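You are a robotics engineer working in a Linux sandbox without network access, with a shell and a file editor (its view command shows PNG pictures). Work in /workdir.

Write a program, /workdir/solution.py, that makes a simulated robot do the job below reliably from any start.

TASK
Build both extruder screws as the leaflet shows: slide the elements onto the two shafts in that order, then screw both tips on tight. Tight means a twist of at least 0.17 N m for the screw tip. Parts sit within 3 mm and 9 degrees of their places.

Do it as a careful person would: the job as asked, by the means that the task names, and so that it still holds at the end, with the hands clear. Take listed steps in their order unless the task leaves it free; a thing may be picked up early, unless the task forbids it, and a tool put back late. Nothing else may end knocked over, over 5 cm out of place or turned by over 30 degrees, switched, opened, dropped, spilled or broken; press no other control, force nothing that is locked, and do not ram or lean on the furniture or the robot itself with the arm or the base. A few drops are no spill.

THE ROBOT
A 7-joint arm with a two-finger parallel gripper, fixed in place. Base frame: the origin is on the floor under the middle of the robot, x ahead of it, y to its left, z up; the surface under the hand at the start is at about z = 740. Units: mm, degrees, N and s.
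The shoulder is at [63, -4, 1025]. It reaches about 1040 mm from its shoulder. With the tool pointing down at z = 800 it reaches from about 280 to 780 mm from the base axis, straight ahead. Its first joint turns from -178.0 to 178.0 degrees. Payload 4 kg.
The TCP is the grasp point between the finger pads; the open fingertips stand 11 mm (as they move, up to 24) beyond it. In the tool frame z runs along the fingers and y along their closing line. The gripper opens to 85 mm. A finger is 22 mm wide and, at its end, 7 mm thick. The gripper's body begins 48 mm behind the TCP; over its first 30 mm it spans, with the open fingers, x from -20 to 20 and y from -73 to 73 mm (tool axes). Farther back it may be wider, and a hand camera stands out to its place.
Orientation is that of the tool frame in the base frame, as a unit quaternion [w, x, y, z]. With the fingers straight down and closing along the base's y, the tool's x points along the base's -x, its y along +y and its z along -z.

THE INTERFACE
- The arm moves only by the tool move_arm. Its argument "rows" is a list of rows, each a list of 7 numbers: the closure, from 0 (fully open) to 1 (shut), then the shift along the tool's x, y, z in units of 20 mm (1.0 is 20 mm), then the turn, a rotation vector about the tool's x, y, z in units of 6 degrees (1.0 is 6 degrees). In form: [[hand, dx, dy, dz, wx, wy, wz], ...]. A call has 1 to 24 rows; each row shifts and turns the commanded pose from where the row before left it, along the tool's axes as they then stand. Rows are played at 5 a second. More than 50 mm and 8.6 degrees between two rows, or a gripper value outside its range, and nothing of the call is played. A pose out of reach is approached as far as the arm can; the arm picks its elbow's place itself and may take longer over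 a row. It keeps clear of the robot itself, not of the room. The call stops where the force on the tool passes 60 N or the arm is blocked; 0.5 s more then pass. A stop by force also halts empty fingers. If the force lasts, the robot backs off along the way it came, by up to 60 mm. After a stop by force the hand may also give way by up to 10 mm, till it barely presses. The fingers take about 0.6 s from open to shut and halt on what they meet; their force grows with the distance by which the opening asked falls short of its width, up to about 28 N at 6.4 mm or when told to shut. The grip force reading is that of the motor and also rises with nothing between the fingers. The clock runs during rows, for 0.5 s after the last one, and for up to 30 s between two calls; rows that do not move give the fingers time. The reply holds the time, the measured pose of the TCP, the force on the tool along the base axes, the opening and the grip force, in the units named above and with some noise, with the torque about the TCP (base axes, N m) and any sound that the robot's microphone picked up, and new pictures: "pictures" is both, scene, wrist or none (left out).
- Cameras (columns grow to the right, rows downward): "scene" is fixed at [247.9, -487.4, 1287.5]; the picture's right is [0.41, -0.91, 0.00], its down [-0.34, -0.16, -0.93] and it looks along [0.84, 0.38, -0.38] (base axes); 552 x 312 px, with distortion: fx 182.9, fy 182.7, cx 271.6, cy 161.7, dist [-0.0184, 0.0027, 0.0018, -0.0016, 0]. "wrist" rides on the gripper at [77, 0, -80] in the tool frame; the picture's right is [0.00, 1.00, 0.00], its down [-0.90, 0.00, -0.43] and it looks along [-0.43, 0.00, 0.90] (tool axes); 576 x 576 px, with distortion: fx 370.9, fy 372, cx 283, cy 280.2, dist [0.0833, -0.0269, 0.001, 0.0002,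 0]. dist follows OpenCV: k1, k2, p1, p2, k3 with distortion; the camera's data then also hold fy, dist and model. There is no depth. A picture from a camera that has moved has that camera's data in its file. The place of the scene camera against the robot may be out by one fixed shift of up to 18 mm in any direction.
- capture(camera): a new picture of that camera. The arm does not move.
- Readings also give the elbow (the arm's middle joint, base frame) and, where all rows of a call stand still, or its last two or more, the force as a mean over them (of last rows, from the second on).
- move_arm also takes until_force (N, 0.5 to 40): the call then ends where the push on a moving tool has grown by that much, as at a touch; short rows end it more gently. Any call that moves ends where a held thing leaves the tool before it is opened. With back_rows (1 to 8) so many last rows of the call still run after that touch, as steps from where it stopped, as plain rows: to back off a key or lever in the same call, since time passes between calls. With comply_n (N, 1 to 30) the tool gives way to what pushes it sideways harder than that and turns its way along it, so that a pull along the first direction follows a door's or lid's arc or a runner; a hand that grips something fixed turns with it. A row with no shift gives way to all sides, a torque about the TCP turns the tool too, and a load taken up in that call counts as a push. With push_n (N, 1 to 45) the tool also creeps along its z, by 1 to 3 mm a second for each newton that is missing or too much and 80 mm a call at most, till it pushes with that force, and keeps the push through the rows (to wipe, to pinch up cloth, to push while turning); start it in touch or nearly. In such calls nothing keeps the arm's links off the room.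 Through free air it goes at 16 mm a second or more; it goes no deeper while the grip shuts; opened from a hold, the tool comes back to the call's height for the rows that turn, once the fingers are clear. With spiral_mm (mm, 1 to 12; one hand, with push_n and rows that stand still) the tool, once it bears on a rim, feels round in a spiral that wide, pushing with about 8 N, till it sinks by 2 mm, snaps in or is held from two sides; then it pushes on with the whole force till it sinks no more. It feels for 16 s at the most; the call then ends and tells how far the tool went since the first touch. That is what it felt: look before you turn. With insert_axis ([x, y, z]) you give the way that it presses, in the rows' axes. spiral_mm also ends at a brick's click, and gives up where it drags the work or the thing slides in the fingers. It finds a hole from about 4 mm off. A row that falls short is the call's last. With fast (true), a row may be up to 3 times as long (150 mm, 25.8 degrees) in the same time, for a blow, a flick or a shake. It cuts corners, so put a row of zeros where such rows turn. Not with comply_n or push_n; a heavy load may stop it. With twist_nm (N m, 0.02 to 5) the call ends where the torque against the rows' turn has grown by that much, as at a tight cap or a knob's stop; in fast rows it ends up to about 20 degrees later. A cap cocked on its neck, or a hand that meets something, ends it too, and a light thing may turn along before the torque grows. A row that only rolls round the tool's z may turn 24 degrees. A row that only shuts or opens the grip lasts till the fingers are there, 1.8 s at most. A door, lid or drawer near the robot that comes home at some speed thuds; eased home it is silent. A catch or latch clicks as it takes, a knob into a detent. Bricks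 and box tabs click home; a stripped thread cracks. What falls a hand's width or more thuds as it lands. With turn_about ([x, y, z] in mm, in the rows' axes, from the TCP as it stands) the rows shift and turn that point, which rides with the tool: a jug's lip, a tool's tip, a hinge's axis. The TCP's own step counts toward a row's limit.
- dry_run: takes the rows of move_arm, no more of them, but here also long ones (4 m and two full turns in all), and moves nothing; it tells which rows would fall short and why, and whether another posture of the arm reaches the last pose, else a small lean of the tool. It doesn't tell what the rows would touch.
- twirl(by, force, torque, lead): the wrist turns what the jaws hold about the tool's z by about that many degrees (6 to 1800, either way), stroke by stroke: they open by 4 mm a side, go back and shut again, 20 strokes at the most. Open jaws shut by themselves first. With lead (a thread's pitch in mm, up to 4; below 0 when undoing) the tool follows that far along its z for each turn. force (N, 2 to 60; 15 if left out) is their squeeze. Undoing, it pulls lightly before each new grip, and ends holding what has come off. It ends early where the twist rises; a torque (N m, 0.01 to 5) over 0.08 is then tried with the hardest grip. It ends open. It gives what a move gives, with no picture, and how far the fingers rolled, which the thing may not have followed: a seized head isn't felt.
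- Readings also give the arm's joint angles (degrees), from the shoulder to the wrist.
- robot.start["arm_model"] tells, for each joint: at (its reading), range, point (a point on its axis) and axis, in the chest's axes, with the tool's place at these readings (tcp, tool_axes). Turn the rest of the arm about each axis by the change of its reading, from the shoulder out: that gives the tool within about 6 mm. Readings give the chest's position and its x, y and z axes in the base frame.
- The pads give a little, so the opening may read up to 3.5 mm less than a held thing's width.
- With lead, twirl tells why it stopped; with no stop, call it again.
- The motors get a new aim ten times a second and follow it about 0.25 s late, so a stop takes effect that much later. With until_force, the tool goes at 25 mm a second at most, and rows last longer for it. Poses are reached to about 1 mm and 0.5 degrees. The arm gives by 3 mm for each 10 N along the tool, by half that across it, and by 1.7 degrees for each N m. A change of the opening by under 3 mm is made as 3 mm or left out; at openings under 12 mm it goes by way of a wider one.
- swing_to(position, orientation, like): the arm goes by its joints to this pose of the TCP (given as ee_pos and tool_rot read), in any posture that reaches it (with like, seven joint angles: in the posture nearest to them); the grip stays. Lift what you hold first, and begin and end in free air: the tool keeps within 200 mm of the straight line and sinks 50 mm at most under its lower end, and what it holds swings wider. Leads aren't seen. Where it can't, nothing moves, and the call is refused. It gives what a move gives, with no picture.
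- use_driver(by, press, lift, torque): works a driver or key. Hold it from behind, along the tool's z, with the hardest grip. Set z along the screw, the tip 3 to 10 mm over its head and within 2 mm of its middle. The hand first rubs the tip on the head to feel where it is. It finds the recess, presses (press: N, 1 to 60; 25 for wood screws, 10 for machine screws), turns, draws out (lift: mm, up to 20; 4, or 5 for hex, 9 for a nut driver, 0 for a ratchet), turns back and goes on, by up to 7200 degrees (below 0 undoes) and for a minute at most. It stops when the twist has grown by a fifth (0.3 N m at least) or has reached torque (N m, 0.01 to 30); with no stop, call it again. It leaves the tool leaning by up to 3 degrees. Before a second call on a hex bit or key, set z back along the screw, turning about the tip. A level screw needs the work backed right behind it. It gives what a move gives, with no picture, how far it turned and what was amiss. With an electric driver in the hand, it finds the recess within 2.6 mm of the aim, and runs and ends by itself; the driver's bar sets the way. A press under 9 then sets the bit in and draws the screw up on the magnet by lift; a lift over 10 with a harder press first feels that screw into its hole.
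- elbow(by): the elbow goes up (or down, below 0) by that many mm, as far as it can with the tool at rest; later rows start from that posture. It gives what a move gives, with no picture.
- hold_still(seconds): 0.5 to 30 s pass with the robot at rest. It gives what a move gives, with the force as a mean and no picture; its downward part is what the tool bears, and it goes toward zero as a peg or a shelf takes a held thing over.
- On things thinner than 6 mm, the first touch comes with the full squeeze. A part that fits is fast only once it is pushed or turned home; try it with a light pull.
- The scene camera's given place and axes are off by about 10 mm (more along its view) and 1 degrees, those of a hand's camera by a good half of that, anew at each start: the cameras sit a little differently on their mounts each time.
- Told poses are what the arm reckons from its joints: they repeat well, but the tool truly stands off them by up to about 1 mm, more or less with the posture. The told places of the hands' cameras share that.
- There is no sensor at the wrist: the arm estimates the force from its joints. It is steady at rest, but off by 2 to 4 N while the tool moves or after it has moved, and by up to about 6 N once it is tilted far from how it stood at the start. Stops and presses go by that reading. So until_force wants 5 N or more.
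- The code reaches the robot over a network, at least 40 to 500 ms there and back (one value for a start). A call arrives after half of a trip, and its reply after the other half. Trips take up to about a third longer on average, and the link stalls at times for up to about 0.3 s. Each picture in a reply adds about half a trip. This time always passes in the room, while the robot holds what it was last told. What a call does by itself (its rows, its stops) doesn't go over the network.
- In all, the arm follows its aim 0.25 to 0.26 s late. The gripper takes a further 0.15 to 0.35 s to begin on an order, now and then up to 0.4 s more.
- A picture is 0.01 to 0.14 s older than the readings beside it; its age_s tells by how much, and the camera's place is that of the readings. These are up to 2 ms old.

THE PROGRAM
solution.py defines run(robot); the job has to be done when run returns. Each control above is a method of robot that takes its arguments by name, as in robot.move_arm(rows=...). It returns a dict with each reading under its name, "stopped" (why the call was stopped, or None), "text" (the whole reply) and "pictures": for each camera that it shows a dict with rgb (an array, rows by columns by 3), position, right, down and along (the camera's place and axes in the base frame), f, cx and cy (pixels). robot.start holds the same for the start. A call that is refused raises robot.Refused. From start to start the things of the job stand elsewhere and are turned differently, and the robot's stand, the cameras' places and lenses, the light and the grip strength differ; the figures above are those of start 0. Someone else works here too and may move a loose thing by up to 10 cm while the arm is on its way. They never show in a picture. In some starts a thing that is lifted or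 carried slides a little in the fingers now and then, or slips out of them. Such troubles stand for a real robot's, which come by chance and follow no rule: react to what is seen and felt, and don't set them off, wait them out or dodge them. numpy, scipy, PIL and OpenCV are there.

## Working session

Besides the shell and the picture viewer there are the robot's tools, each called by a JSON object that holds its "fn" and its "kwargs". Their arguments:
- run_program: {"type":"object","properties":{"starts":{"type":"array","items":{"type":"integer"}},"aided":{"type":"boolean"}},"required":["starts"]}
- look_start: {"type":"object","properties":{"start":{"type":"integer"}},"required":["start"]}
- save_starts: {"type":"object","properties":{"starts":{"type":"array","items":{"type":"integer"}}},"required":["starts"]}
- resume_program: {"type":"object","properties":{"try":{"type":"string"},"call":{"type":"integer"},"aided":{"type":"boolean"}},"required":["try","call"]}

Start 0 reads:
time: 0.0
ee_pos: [365.3, 279.0, 1100.8]
tool_rot: [0.0, 0.0, 1.0, 0.0]
ft_force: [0.0, 0.0, 0.0]
ft_torque: [0.0, 0.0, 0.0]
width: 85.1
gripper_force: 0.1
joint angles: [38.5, 13.9, -4.9, 80.3, 1.2, 85.8, 136.6]
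elbow: [142.0, 59.0, 1432.9]
chest position: [-0.0, 0.0, 1025.0]
chest axes: [[1.0, 0.0004, 0.0], [-0.0004, 1.0, 0.0], [0.0, 0.0, 1.0]]
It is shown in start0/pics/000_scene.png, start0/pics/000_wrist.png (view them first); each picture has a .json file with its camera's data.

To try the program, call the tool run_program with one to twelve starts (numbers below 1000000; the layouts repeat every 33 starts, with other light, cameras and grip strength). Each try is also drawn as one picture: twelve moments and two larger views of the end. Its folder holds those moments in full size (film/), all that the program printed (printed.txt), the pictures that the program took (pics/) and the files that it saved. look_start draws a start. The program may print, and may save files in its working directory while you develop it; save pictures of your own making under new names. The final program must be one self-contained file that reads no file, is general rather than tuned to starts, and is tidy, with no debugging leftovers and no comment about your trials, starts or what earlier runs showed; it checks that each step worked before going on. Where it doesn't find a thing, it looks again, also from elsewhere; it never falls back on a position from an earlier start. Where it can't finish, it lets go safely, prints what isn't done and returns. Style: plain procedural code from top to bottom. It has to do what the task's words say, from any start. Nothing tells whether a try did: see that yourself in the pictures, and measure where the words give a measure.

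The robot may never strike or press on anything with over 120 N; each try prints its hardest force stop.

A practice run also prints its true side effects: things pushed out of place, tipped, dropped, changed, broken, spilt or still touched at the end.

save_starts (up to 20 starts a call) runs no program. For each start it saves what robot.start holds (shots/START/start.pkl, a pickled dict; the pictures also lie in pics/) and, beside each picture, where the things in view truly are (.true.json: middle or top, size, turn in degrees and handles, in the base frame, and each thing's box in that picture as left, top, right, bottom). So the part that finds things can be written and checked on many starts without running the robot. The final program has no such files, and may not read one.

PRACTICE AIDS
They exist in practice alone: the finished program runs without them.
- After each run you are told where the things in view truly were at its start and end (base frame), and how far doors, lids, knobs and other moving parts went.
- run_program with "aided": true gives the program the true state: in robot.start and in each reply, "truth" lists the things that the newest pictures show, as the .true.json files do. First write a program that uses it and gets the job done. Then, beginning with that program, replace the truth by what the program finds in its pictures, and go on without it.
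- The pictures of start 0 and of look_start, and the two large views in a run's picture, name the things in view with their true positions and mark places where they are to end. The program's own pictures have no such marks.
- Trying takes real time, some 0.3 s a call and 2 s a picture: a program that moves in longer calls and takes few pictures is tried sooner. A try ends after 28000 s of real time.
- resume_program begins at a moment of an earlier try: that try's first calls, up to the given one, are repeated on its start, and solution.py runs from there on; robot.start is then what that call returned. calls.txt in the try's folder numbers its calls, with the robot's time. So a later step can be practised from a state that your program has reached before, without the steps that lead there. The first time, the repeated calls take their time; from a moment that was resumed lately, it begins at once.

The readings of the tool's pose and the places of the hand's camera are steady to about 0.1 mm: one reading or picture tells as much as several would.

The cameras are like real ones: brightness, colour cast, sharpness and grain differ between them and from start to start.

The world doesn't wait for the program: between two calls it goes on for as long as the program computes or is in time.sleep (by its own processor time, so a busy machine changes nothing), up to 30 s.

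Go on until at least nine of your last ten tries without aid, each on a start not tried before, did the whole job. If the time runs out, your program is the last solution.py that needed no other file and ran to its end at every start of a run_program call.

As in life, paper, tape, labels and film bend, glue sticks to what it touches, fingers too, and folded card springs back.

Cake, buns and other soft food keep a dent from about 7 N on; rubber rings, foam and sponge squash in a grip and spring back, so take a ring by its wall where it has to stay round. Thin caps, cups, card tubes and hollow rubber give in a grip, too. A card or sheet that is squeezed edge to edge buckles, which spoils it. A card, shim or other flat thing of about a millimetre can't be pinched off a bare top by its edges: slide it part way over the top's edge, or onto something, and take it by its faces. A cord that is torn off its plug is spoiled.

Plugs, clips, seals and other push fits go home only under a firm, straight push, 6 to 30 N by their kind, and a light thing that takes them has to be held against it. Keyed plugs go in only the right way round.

```bash
cd /workdir; ls -laR . | head -50; cat start0/pics/*.json; nproc; free -g; python3 -c "import cv2, scipy, numpy; print(cv2.__version__, scipy.__version__, numpy.__version__)"
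```

```text
.:
total 16
drwxr-xr-x  4 agent agent 4096 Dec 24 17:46 .
drwxr-xr-x 22 root  root  4096 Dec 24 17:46 ..
drwxr-xr-x  2 agent agent 4096 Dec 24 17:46 pics
drwxr-xr-x  3 agent agent 4096 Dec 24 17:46 start0

./pics:
total 8
drwxr-xr-x 2 agent agent 4096 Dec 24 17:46 .
drwxr-xr-x 4 agent agent 4096 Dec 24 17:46 ..

./start0:
total 12
drwxr-xr-x 3 agent agent 4096 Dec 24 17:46 .
drwxr-xr-x 4 agent agent 4096 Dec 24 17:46 ..
drwxr-xr-x 2 agent agent 4096 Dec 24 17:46 pics

./start0/pics:
total 548
drwxr-xr-x 2 agent agent   4096 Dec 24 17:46 .
drwxr-xr-x 3 agent agent   4096 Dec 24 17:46 ..
-rw-r--r-- 1 agent agent    273 Jan  1  1970 000_scene.json
-rw-r--r-- 1 agent agent 208155 Jan  1  1970 000_scene.png
-rw-r--r-- 1 agent agent    264 Jan  1  1970 000_wrist.json
-rw-r--r-- 1 agent agent 335539 Jan  1  1970 000_wrist.png
{"position": [247.9, -487.4, 1287.5], "right": [0.412, -0.9112, 0.0], "down": [-0.344, -0.1555, -0.926], "along": [0.8438, 0.3815, -0.3776], "f": 182.9, "cx": 271.6, "cy": 161.7, "fy": 182.7, "dist": [-0.0184, 0.0027, 0.0018, -0.0016, 0], "model": "radial", "age_s": 0.089}{"position": [287.8, 279.7, 1181.1], "right": [0.0, 1.0, -0.001], "down": [0.9024, 0.0004, 0.431], "along": [0.431, -0.0009, -0.9024], "f": 370.9, "cx": 283.0, "cy": 280.2, "fy": 372.0, "dist": [0.0833, -0.0269, 0.001, 0.0002, 0], "model": "radial", "age_s": 0.08}2
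               total        used        free      shared  buff/cache   available
Mem:               3           0           3           0           0           3
Swap:              0           0           0
4.12.0 1.16.1 2.3.5
```

View /workdir/start0/pics/000_scene.png

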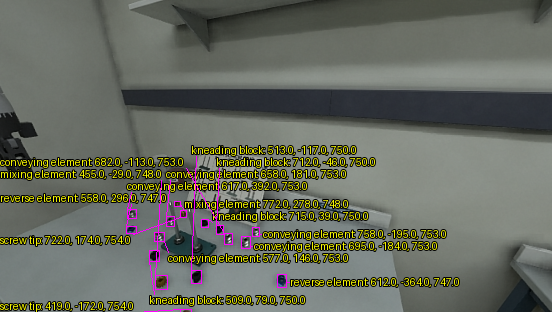

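View /workdir/start0/pics/000_wrist.png

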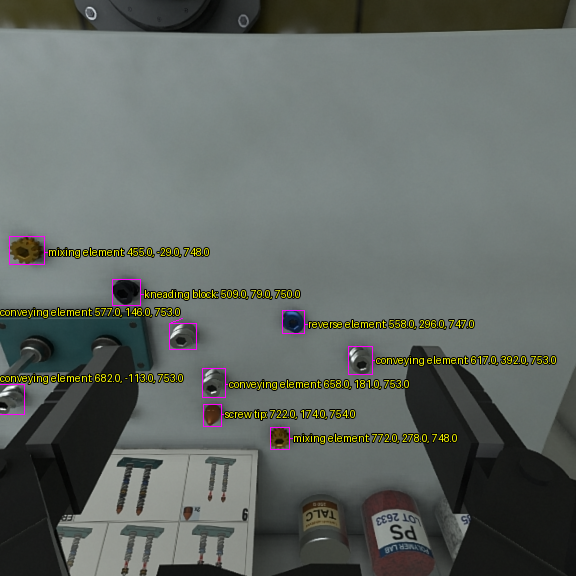

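{"fn": "save_starts", "kwargs": {"starts": [0,1,2,3,4,5,6,7,8,9,10,11,12,13,14,15,16,17,18,19]}}

```text
shots/0: start.pkl, pics/000_scene.true.json, pics/000_wrist.true.json
shots/1: start.pkl, pics/000_scene.true.json, pics/000_wrist.true.json
shots/2: start.pkl, pics/000_scene.true.json, pics/000_wrist.true.json
shots/3: start.pkl, pics/000_scene.true.json, pics/000_wrist.true.json
shots/4: start.pkl, pics/000_scene.true.json, pics/000_wrist.true.json
shots/5: start.pkl, pics/000_scene.true.json, pics/000_wrist.true.json
shots/6: start.pkl, pics/000_scene.true.json, pics/000_wrist.true.json
shots/7: start.pkl, pics/000_scene.true.json, pics/000_wrist.true.json
shots/8: start.pkl, pics/000_scene.true.json, pics/000_wrist.true.json
shots/9: start.pkl, pics/000_scene.true.json, pics/000_wrist.true.json
shots/10: start.pkl, pics/000_scene.true.json, pics/000_wrist.true.json
shots/11: start.pkl, pics/000_scene.true.json, pics/000_wrist.true.json
shots/12: start.pkl, pics/000_scene.true.json, pics/000_wrist.true.json
shots/13: start.pkl, pics/000_scene.true.json, pics/000_wrist.true.json
shots/14: start.pkl, pics/000_scene.true.json, pics/000_wrist.true.json
shots/15: start.pkl, pics/000_scene.true.json, pics/000_wrist.true.json
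shots/16: start.pkl, pics/000_scene.true.json, pics/000_wrist.true.json
shots/17: start.pkl, pics/000_scene.true.json, pics/000_wrist.true.json
shots/18: start.pkl, pics/000_scene.true.json, pics/000_wrist.true.json
shots/19: start.pkl, pics/000_scene.true.json, pics/000_wrist.true.json
```

```bash
cd /workdir; ls -la shots/0 shots/0/pics; cat shots/0/pics/000_scene.true.json; echo; cat shots/0/pics/000_wrist.true.json; python3 -c "
import pickle
d=pickle.load(open('shots/0/start.pkl','rb'))
for k,v in d.items():
    if k=='pictures':
        for c,p in v.items():
            print(c,{a:(b if a!='rgb' else b.shape) for a,b in p.items()})
    else: print(k,v)
"
```

```text
shots/0:
total 1492
drwxr-xr-x  3 agent agent    4096 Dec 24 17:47 .
drwxr-xr-x 22 agent agent    4096 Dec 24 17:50 ..
drwxr-xr-x  2 agent agent    4096 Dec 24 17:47 pics
-rw-r--r--  1 agent agent 1514893 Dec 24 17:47 start.pkl

shots/0/pics:
total 544
drwxr-xr-x 2 agent agent   4096 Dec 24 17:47 .
drwxr-xr-x 3 agent agent   4096 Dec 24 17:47 ..
-rw-r--r-- 1 agent agent    273 Jan  1  1970 000_scene.json
-rw-r--r-- 1 agent agent 190913 Jan  1  1970 000_scene.png
-rw-r--r-- 1 agent agent   2808 Jan  1  1970 000_scene.true.json
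-rw-r--r-- 1 agent agent    264 Jan  1  1970 000_wrist.json
-rw-r--r-- 1 agent agent 337239 Jan  1  1970 000_wrist.png
-rw-r--r-- 1 agent agent   2600 Jan  1  1970 000_wrist.true.json
{"time_s": 0.0, "things": [{"name": "conveying element", "centre": [577.0, 146.0, 753.0], "size": [29.0, 29.0, 26.0], "yaw": -73.0, "tilt": 0, "foot_top_z": [740.0, 766.0], "box": [154, 232, 164, 241]}, {"name": "kneading block", "centre": [509.0, 79.0, 750.0], "size": [29.0, 29.0, 20.0], "yaw": 66.0, "tilt": 0, "foot_top_z": [740.0, 760.0], "box": [149, 250, 159, 261]}, {"name": "reverse element", "centre": [558.0, 296.0, 747.0], "size": [29.0, 29.0, 14.0], "yaw": 42.0, "tilt": 0, "foot_top_z": [740.0, 754.0], "box": [126, 226, 136, 233]}, {"name": "conveying element", "centre": [617.0, 392.0, 753.0], "size": [29.0, 29.0, 26.0], "yaw": 20.0, "tilt": 0, "foot_top_z": [740.0, 766.0], "box": [127, 209, 136, 218]}, {"name": "mixing element", "centre": [772.0, 278.0, 748.0], "size": [29.0, 29.0, 16.0], "yaw": -178.0, "tilt": 0, "foot_top_z": [740.0, 756.0], "box": [174, 201, 180, 206]}, {"name": "kneading block", "centre": [715.0, 39.0, 750.0], "size": [29.0, 29.0, 20.0], "yaw": -53.0, "tilt": 0, "foot_top_z": [740.0, 760.0], "box": [201, 219, 208, 227]}, {"name": "conveying element", "centre": [658.0, 181.0, 753.0], "size": [29.0, 29.0, 26.0], "yaw": -160.0, "tilt": 0, "foot_top_z": [740.0, 766.0], "box": [166, 216, 174, 226]}, {"name": "conveying element", "centre": [758.0, -195.0, 753.0], "size": [29.0, 29.0, 26.0], "yaw": -96.0, "tilt": 0, "foot_top_z": [740.0, 766.0], "box": [252, 227, 259, 236]}, {"name": "kneading block", "centre": [712.0, -46.0, 750.0], "size": [29.0, 29.0, 20.0], "yaw": 178.0, "tilt": 0, "foot_top_z": [740.0, 760.0], "box": [216, 225, 223, 234]}, {"name": "reverse element",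 "centre": [612.0, -364.0, 747.0], "size": [29.0, 29.0, 14.0], "yaw": 12.0, "tilt": 0, "foot_top_z": [740.0, 754.0], "box": [277, 274, 286, 287]}, {"name": "conveying element", "centre": [682.0, -113.0, 753.0], "size": [29.0, 29.0, 26.0], "yaw": 168.0, "tilt": 0, "foot_top_z": [740.0, 766.0], "box": [224, 233, 232, 244]}, {"name": "mixing element", "centre": [455.0, -29.0, 748.0], "size": [29.0, 29.0, 16.0], "yaw": -31.0, "tilt": 0, "foot_top_z": [740.0, 756.0], "box": [155, 275, 167, 289]}, {"name": "kneading block", "centre": [513.0, -117.0, 750.0], "size": [29.0, 29.0, 20.0], "yaw": -150.0, "tilt": 0, "foot_top_z": [740.0, 760.0], "box": [191, 270, 201, 283]}, {"name": "conveying element", "centre": [695.0, -184.0, 753.0], "size": [29.0, 29.0, 26.0], "yaw": -19.0, "tilt": 0, "foot_top_z": [740.0, 766.0], "box": [241, 236, 250, 248]}, {"name": "screw tip", "centre": [722.0, 174.0, 754.0], "size": [24.0, 24.0, 28.0], "yaw": -36.0, "tilt": 0, "foot_top_z": [740.0, 768.0], "box": [180, 210, 186, 217]}, {"name": "screw tip", "centre": [419.0, -172.0, 754.0], "size": [24.0, 24.0, 28.0], "yaw": 140.0, "tilt": 0, "foot_top_z": [740.0, 768.0], "box": [180, 309, 191, 324]}]}
{"time_s": 0.0, "things": [{"name": "conveying element", "centre": [577.0, 146.0, 753.0], "size": [29.0, 29.0, 26.0], "yaw": -73.0, "tilt": 0, "foot_top_z": [740.0, 766.0], "box": [169, 323, 196, 349]}, {"name": "kneading block", "centre": [509.0, 79.0, 750.0], "size": [29.0, 29.0, 20.0], "yaw": 66.0, "tilt": 0, "foot_top_z": [740.0, 760.0], "box": [112, 279, 140, 305]}, {"name": "reverse element", "centre": [558.0, 296.0, 747.0], "size": [29.0, 29.0, 14.0], "yaw": 42.0, "tilt": 0, "foot_top_z": [740.0, 754.0], "box": [282, 310, 304, 333]}, {"name": "conveying element", "centre": [617.0, 392.0, 753.0], "size":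 [29.0, 29.0, 26.0], "yaw": 20.0, "tilt": 0, "foot_top_z": [740.0, 766.0], "box": [348, 346, 372, 374]}, {"name": "mixing element", "centre": [772.0, 278.0, 748.0], "size": [29.0, 29.0, 16.0], "yaw": -178.0, "tilt": 0, "foot_top_z": [740.0, 756.0], "box": [270, 427, 289, 449]}, {"name": "kneading block", "centre": [715.0, 39.0, 750.0], "size": [29.0, 29.0, 20.0], "yaw": -53.0, "tilt": 0, "foot_top_z": [740.0, 760.0]}, {"name": "conveying element", "centre": [658.0, 181.0, 753.0], "size": [29.0, 29.0, 26.0], "yaw": -160.0, "tilt": 0, "foot_top_z": [740.0, 766.0], "box": [202, 368, 225, 397]}, {"name": "conveying element", "centre": [758.0, -195.0, 753.0], "size": [29.0, 29.0, 26.0], "yaw": -96.0, "tilt": 0, "foot_top_z": [740.0, 766.0]}, {"name": "kneading block", "centre": [712.0, -46.0, 750.0], "size": [29.0, 29.0, 20.0], "yaw": 178.0, "tilt": 0, "foot_top_z": [740.0, 760.0]}, {"name": "reverse element", "centre": [612.0, -364.0, 747.0], "size": [29.0, 29.0, 14.0], "yaw": 12.0, "tilt": 0, "foot_top_z": [740.0, 754.0]}, {"name": "conveying element", "centre": [682.0, -113.0, 753.0], "size": [29.0, 29.0, 26.0], "yaw": 168.0, "tilt": 0, "foot_top_z": [740.0, 766.0], "box": [-7, 384, 24, 414]}, {"name": "mixing element", "centre": [455.0, -29.0, 748.0], "size": [29.0, 29.0, 16.0], "yaw": -31.0, "tilt": 0, "foot_top_z": [740.0, 756.0], "box": [9, 236, 44, 264]}, {"name": "kneading block", "centre": [513.0, -117.0, 750.0], "size": [29.0, 29.0, 20.0], "yaw": -150.0, "tilt": 0, "foot_top_z": [740.0, 760.0]}, {"name": "conveying element", "centre": [695.0, -184.0, 753.0], "size": [29.0, 29.0, 26.0], "yaw": -19.0, "tilt": 0, "foot_top_z": [740.0, 766.0]}, {"name": "screw tip", "centre": [722.0, 174.0, 754.0], "size": [24.0, 24.0, 28.0], "yaw": -36.0, "tilt": 0, "foot_top_z": [740.0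, 768.0], "box": [203, 404, 221, 426]}, {"name": "screw tip", "centre": [419.0, -172.0, 754.0], "size": [24.0, 24.0, 28.0], "yaw": 140.0, "tilt": 0, "foot_top_z": [740.0, 768.0]}]}stopped None
text time: 0.0
ee_pos: [365.3, 279.0, 1100.8]
tool_rot: [0.0, 0.0, 1.0, 0.0]
ft_force: [0.0, 0.0, 0.0]
ft_torque: [0.0, 0.0, 0.0]
width: 85.1
gripper_force: 0.1
joint angles: [38.5, 13.9, -4.9, 80.3, 1.2, 85.8, 136.6]
elbow: [142.0, 59.0, 1432.9]
chest position: [-0.0, 0.0, 1025.0]
chest axes: [[1.0, 0.0004, 0.0], [-0.0004, 1.0, 0.0], [0.0, 0.0, 1.0]]
time 0.0
ee_pos [365.3, 279.0, 1100.8]
tool_rot [0.0, 0.0, 1.0, 0.0]
ft_force [0.0, 0.0, 0.0]
ft_torque [0.0, 0.0, 0.0]
width 85.1
gripper_force 0.1
joint angles [38.5, 13.9, -4.9, 80.3, 1.2, 85.8, 136.6]
elbow [142.0, 59.0, 1432.9]
chest position [-0.0, 0.0, 1025.0]
chest axes [[1.0, 0.0004, 0.0], [-0.0004, 1.0, 0.0], [0.0, 0.0, 1.0]]
scene {'position': array([ 247.9, -487.4, 1287.5]), 'right': array([ 0.412 , -0.9112,  0.    ]), 'down': array([-0.344 , -0.1555, -0.926 ]), 'along': array([ 0.8438,  0.3815, -0.3776]), 'f': 182.9, 'cx': 271.6, 'cy': 161.7, 'fy': 182.7, 'dist': array([-0.0184,  0.0027,  0.0018, -0.0016,  0.    ]), 'model': 'radial', 'age_s': 0.089, 'rgb': (312, 552, 3)}
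wrist {'position': array([ 287.8,  279.7, 1181.1]), 'right': array([ 0.   ,  1.   , -0.001]), 'down': array([9.024e-01, 4.000e-04, 4.310e-01]), 'along': array([ 4.310e-01, -9.000e-04, -9.024e-01]), 'f': 370.9, 'cx': 283.0, 'cy': 280.2, 'fy': 372.0, 'dist': array([ 0.0833, -0.0269,  0.001 ,  0.0002,  0.    ]), 'model': 'radial', 'age_s': 0.08, 'rgb': (576, 576, 3)}
arm_model {'at': [38.54, 13.94, -4.93, 80.33, 1.2, 85.77, 136.61], 'range': [[-175.0, 175.0], [-126.0, 126.0], [-175.0, 175.0], [2.0, 145.0], [-175.0, 175.0], [-117.0, 117.0], [-175.0, 175.0]], 'point': [[60.0, 0.0, -128.4], [63.3, -4.2, 0.0], [107.0, 22.4, 204.2], [142.2, 58.6, 408.5], [288.9, 206.1, 393.3], [365.5, 278.8, 385.5], [365.4, 279.0, 218.1]], 'axis': [[0.0, 0.0, 1.0], [-0.623, 0.7822, 0.0], [-0.1884, -0.1501, -0.9706], [-0.686, 0.7273, 0.0207], [-0.7245, -0.6854, 0.0735], [-0.6872, 0.7264, -0.0001], [-0.0003, -0.0002, 1.0]], 'slides': [False, False, False, False, False, False, False], 'tcp': [365.4, 279.0, 76.0], 'tool_axes': [[-1.0, -0.0004, -0.0003], [-0.0004, 1.0, 0.0002], [0.0003, 0.0002, -1.0]]}
```

{"fn": "save_starts", "kwargs": {"starts": [20,21,22,23,24,25,26,27,28,29,30,31,32]}}

```text
shots/20: start.pkl, pics/000_scene.true.json, pics/000_wrist.true.json
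shots/21: start.pkl, pics/000_scene.true.json, pics/000_wrist.true.json
shots/22: start.pkl, pics/000_scene.true.json, pics/000_wrist.true.json
shots/23: start.pkl, pics/000_scene.true.json, pics/000_wrist.true.json
shots/24: start.pkl, pics/000_scene.true.json, pics/000_wrist.true.json
shots/25: start.pkl, pics/000_scene.true.json, pics/000_wrist.true.json
shots/26: start.pkl, pics/000_scene.true.json, pics/000_wrist.true.json
shots/27: start.pkl, pics/000_scene.true.json, pics/000_wrist.true.json
shots/28: start.pkl, pics/000_scene.true.json, pics/000_wrist.true.json
shots/29: start.pkl, pics/000_scene.true.json, pics/000_wrist.true.json
shots/30: start.pkl, pics/000_scene.true.json, pics/000_wrist.true.json
shots/31: start.pkl, pics/000_scene.true.json, pics/000_wrist.true.json
shots/32: start.pkl, pics/000_scene.true.json, pics/000_wrist.true.json
```

```bash
cd /workdir; python3 -c "
import pickle, cv2, numpy as np
ims=[];sc=[]
for s in range(33):
    d=pickle.load(open(f'shots/{s}/start.pkl','rb'))
    w=d['pictures']['wrist']; c=d['pictures']['scene']
    print(s,d['ee_pos'],d['tool_rot'],d['joint angles'],d['chest position'],c['position'],c['rgb'].shape,w['rgb'].shape,w['f'],w['dist'], w['position']-np.array(d['ee_pos']))
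    ims.append(w['rgb']); sc.append(c['rgb'])
for k in range(0,33,9):
    L=ims[k:k+9]
    L=[cv2.resize(i,(576,576)) for i in L]
    while len(L)<9: L.append(np.zeros_like(L[0]))
    cv2.imwrite(f'm_w{k}.png',np.vstack([np.hstack(L[i:i+3]) for i in (0,3,6)])[...,::-1])
for k in range(0,33,12):
    L=[cv2.resize(i,(552,312)) for i in sc[k:k+12]]
    while len(L)<12: L.append(np.zeros_like(L[0]))
    cv2.imwrite(f'm_s{k}.png',np.vstack([np.hstack(L[i:i+3]) for i in (0,3,6,9)])[...,::-1])
"
```

```text
0 [365.3, 279.0, 1100.8] [0.0, 0.0, 1.0, 0.0] [38.5, 13.9, -4.9, 80.3, 1.2, 85.8, 136.6] [-0.0, 0.0, 1025.0] [ 247.9 -487.4 1287.5] (312, 552, 3) (576, 576, 3) 370.9 [ 0.0833 -0.0269  0.001   0.0002  0.    ] [-77.5   0.7  80.3]
1 [382.2, -287.3, 1124.8] [0.0, -0.001, 1.0, 0.0] [-27.9, 16.3, 20.1, 73.4, -5.5, 91.2, -132.7] [0.1, 0.1, 1024.8] [  46.2  625.6 1437.9] (312, 552, 3) (576, 576, 3) 370.9 [ 0.0833 -0.0269  0.001   0.0002  0.    ] [-77.2  -1.4  80.2]
2 [410.5, -122.0, 1127.4] [0.001, -0.002, 1.0, -0.003] [17.2, 8.5, 43.8, 84.3, -5.7, 89.4, -153.5] [-0.0, 0.1, 1024.7] [  78.5 -495.6 1443.7] (312, 552, 3) (576, 576, 3) 370.9 [ 0.0833 -0.0269  0.001   0.0002  0.    ] [-76.3   0.4  80.3]
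3 [417.4, 191.7, 1077.8] [0.0, 0.001, 1.0, 0.002] [-3.1, 17.5, -42.6, 84.7, 11.7, 82.3, 140.2] [-0.1, 0.0, 1024.9] [ 245.  -634.5 1444.9] (312, 552, 3) (576, 576, 3) 370.9 [ 0.0833 -0.0269  0.001   0.0002  0.    ] [-76.1  -0.4  80.2]
4 [336.1, 169.7, 1131.5] [0.001, 0.0, 1.0, 0.0] [21.2, 1.6, -10.4, 89.2, 0.3, 89.1, 148.3] [0.1, 0.0, 1024.8] [  79.3  648.2 1444.7] (312, 552, 3) (576, 576, 3) 370.9 [ 0.0833 -0.0269  0.001   0.0002  0.    ] [-76.4   0.5  80.1]
5 [441.0, -130.1, 1098.7] [0.001, 0.0, 1.0, 0.0] [8.8, 13.2, 36.4, 83.8, -7.8, 85.5, -152.5] [0.0, -0.2, 1024.8] [ 389.5  485.  1432.4] (312, 552, 3) (576, 576, 3) 370.9 [ 0.0833 -0.0269  0.001   0.0002  0.    ] [-76.2   1.1  79.9]
6 [522.1, 151.0, 1083.2] [0.0, -0.001, 1.0, 0.0] [-7.0, 30.4, -45.8, 67.7, 21.3, 90.0, 145.5] [-0.1, -0.1, 1024.7] [ 245.7  638.5 1442.6] (312, 552, 3) (576, 576, 3) 370.9 [ 0.0833 -0.0269  0.001   0.0002  0.    ] [-76.9   0.5  80.1]
7 [447.1, -108.4, 1132.9] [0.0, -0.001, 1.0, 0.0] [8.4, 12.6, 32.0, 77.7, -6.6, 91.5, -157.1] [-0.1, -0.3, 1024.8] [ 403.1 -623.3 1280.7] (312, 552, 3) (576, 576, 3) 370.9 [ 0.0833 -0.0269  0.001   0.0002  0.    ] [-76.3  -0.4  80. ]
8 [427.2, 123.9, 1138.5] [0.002, -0.002, 1.0, 0.0] [-24.8, 18.6, -62.2, 77.2, 16.5, 93.6, 145.1] [0.0, -0.0, 1024.8] [ 245.9 -492.9 1440.7] (312, 552, 3) (576, 576, 3) 370.9 [ 0.0833 -0.0269  0.001   0.0002  0.    ] [-76.6  -0.8  79.8]
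9 [419.2, -109.3, 1144.8] [0.0, 0.0, 1.0, 0.0] [19.3, 9.5, 45.1, 80.4, -6.7, 92.9, -155.0] [0.1, 0.1, 1025.0] [ 238.3  633.1 1438.2] (312, 552, 3) (576, 576, 3) 370.9 [ 0.0833 -0.0269  0.001   0.0002  0.    ] [-76.4  -0.8  80.1]
10 [477.8, 42.1, 1080.8] [0.0, 0.0, 1.0, 0.001] [-39.6, 35.7, -82.7, 81.1, 35.4, 92.9, 140.7] [-0.1, -0.1, 1024.8] [ 399.3  479.1 1274.3] (312, 552, 3) (576, 576, 3) 370.9 [ 0.0833 -0.0269  0.001   0.0002  0.    ] [-75.9   0.1  80.1]
11 [447.9, -105.9, 1128.7] [0.001, -0.001, 1.0, 0.0] [8.8, 12.5, 32.1, 78.5, -6.6, 90.7, -157.4] [0.2, 0.1, 1024.7] [ 407.4 -474.1 1280.8] (312, 552, 3) (576, 576, 3) 370.9 [ 0.0833 -0.0269  0.001   0.0002  0.    ] [-77.5   0.5  80.3]
12 [445.2, -114.2, 1108.7] [0.0, -0.001, 1.0, 0.0] [7.9, 12.7, 32.1, 82.1, -6.7, 87.2, -156.0] [-0.0, 0.0, 1024.7] [  76.6  640.4 1282.7] (312, 552, 3) (576, 576, 3) 370.9 [ 0.0833 -0.0269  0.001   0.0002  0.    ] [-76.8   0.8  80.3]
13 [383.9, 252.1, 1131.6] [-0.001, -0.001, 1.0, 0.0] [36.9, 13.3, -1.1, 75.5, 0.2, 91.3, 142.1] [-0.1, -0.0, 1024.8] [ 246.  -484.3 1286.8] (312, 552, 3) (576, 576, 3) 370.9 [ 0.0833 -0.0269  0.001   0.0002  0.    ] [-77.9  -0.4  80.2]
14 [358.6, -264.6, 1170.5] [0.001, 0.0, 1.0, 0.0] [-31.8, 11.8, 13.3, 70.5, -2.8, 97.9, -135.5] [0.1, 0.1, 1025.0] [ 245.5 -638.  1442.7] (312, 552, 3) (576, 576, 3) 370.9 [ 0.0833 -0.0269  0.001   0.0002  0.    ] [-77.4  -0.6  79.9]
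15 [445.9, -114.1, 1080.0] [0.001, -0.001, 1.0, -0.001] [8.6, 13.2, 32.8, 86.8, -7.1, 82.0, -155.5] [-0.1, -0.0, 1024.7] [ 219.1 -623.5 1280.1] (312, 552, 3) (576, 576, 3) 370.9 [ 0.0833 -0.0269  0.001   0.0002  0.    ] [-77.4  -0.5  80.3]
16 [353.3, 129.3, 1154.2] [0.0, 0.0, 1.0, 0.0] [11.2, 1.3, -12.6, 85.4, 0.3, 93.3, 156.2] [0.0, -0.0, 1024.8] [ 421.5  484.1 1440.5] (312, 552, 3) (576, 576, 3) 370.9 [ 0.0833 -0.0269  0.001   0.0002  0.    ] [-76.3  -0.6  80.3]
17 [402.0, -223.4, 1134.3] [0.001, 0.0, 1.0, 0.0] [-16.2, 13.1, 23.1, 76.1, -5.1, 91.8, -141.4] [0.1, -0.1, 1024.7] [ 399.1  476.9 1276.3] (312, 552, 3) (576, 576, 3) 370.9 [ 0.0833 -0.0269  0.001   0.0002  0.    ] [-76.5   0.7  79.4]
18 [352.2, -295.7, 1157.7] [0.0, 0.0, 1.0, 0.0] [-35.3, 14.1, 14.4, 69.9, -3.5, 96.4, -131.2] [0.1, 0.0, 1024.8] [  70.7  477.2 1287.7] (312, 552, 3) (576, 576, 3) 370.9 [ 0.0833 -0.0269  0.001   0.0002  0.    ] [-77.2  -0.8  80.4]
19 [273.5, 258.2, 1171.6] [0.0, -0.001, 1.0, 0.0] [49.5, 3.1, -0.8, 80.3, 0.1, 96.6, 129.8] [0.1, 0.1, 1024.7] [ 404.9  473.8 1280.5] (312, 552, 3) (576, 576, 3) 370.9 [ 0.0833 -0.0269  0.001   0.0002  0.    ] [-77.5   0.1  80. ]
20 [390.7, -242.6, 1105.6] [0.0, 0.0, 1.0, -0.001] [-20.4, 13.3, 21.3, 80.9, -4.8, 86.7, -138.6] [-0.0, 0.2, 1024.9] [ 407.4  473.8 1281.3] (312, 552, 3) (576, 576, 3) 370.9 [ 0.0833 -0.0269  0.001   0.0002  0.    ] [-76.7  -1.   80.3]
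21 [324.6, 357.0, 1068.1] [-0.001, 0.001, 1.0, 0.001] [54.8, 18.4, 2.3, 80.1, -0.9, 81.5, 127.4] [0.1, -0.2, 1024.9] [  51.7 -623.8 1439.8] (312, 552, 3) (576, 576, 3) 370.9 [ 0.0833 -0.0269  0.001   0.0002  0.    ] [-76.9   0.5  80.6]
22 [426.9, -153.2, 1144.5] [0.001, -0.001, 1.0, 0.0] [-9.0, 11.3, 18.1, 76.1, -3.5, 93.0, -153.4] [0.1, -0.1, 1025.0] [  53.4  623.  1441.1] (312, 552, 3) (576, 576, 3) 370.9 [ 0.0833 -0.0269  0.001   0.0002  0.    ] [-76.7   0.8  79.8]
23 [421.0, -283.9, 1089.9] [-0.001, 0.0, 1.0, -0.001] [-25.9, 20.4, 18.8, 74.0, -6.3, 86.6, -136.0] [0.0, 0.1, 1025.0] [ 228.5 -636.8 1430.9] (312, 552, 3) (576, 576, 3) 370.9 [ 0.0833 -0.0269  0.001   0.0002  0.    ] [-77.6   0.5  80.2]
24 [269.5, -325.7, 1113.2] [0.0, -0.001, 1.0, 0.0] [-57.4, 10.0, 0.0, 83.0, 0.0, 87.0, -122.5] [-0.0, -0.3, 1024.7] [ 230.4  474.9 1281. ] (312, 552, 3) (576, 576, 3) 370.9 [ 0.0833 -0.0269  0.001   0.0002  0.    ] [-77.6  -0.5  80. ]
25 [341.9, -157.5, 1164.5] [0.0, -0.001, 1.0, -0.001] [-19.9, 1.1, 9.7, 83.8, -0.1, 95.2, -150.2] [-0.2, 0.1, 1024.8] [ 392.8  476.2 1438.2] (312, 552, 3) (576, 576, 3) 370.9 [ 0.0833 -0.0269  0.001   0.0002  0.    ] [-77.2   0.7  80.2]
26 [382.3, 237.3, 1152.4] [0.0, 0.0, 1.0, 0.0] [30.5, 12.2, -7.5, 73.2, 1.6, 94.7, 142.3] [-0.0, 0.1, 1024.7] [ 408.3 -474.5 1280.7] (312, 552, 3) (576, 576, 3) 370.9 [ 0.0833 -0.0269  0.001   0.0002  0.    ] [-77.5   0.3  80.3]
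27 [368.6, 74.0, 1163.6] [0.0, -0.001, 1.0, 0.0] [114.6, -19.7, 75.1, 86.0, 19.3, 98.8, 142.7] [0.1, 0.1, 1024.8] [  54.9  472.5 1442.3] (312, 552, 3) (576, 576, 3) 370.9 [ 0.0833 -0.0269  0.001   0.0002  0.    ] [-76.1   0.4  80.2]
28 [436.7, -143.2, 1111.8] [0.0, -0.001, 1.0, 0.0] [2.5, 12.8, 30.8, 81.3, -6.5, 87.8, -152.0] [-0.1, -0.1, 1024.7] [  74.7 -506.9 1439. ] (312, 552, 3) (576, 576, 3) 370.9 [ 0.0833 -0.0269  0.001   0.0002  0.    ] [-75.9  -0.8  80.4]
29 [375.8, 5.2, 1166.2] [0.0, -0.002, 1.0, 0.0] [109.1, -27.9, 69.2, 85.6, 26.7, 103.5, 144.4] [-0.1, -0.1, 1024.7] [ 241.9 -482.1 1282.9] (312, 552, 3) (576, 576, 3) 370.9 [ 0.0833 -0.0269  0.001   0.0002  0.    ] [-76.6   0.8  80.4]
30 [482.3, 250.4, 1067.7] [0.0, 0.0, 1.0, 0.0] [17.6, 26.7, -22.0, 69.7, 9.8, 85.3, 141.8] [-0.2, 0.1, 1024.8] [ 223.3 -621.3 1283.9] (312, 552, 3) (576, 576, 3) 370.9 [ 0.0833 -0.0269  0.001   0.0002  0.    ] [-76.5  -1.   79.9]
31 [335.4, -258.3, 1104.3] [0.0, 0.0, 1.0, 0.0] [-38.3, 8.7, 6.2, 86.2, -0.9, 85.2, -135.6] [-0.1, -0.0, 1025.0] [  79.4 -641.8 1287.3] (312, 552, 3) (576, 576, 3) 370.9 [ 0.0833 -0.0269  0.001   0.0002  0.    ] [-76.7  -0.9  80.3]
32 [376.0, -10.0, 1170.5] [0.0, -0.001, 1.0, 0.0] [-116.5, -26.6, -71.5, 81.7, -26.2, 105.6, -140.4] [0.1, 0.1, 1024.6] [ 227.1 -472.  1283.8] (312, 552, 3) (576, 576, 3) 370.9 [ 0.0833 -0.0269  0.001   0.0002  0.    ] [-77.4   0.8  80.4]
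```

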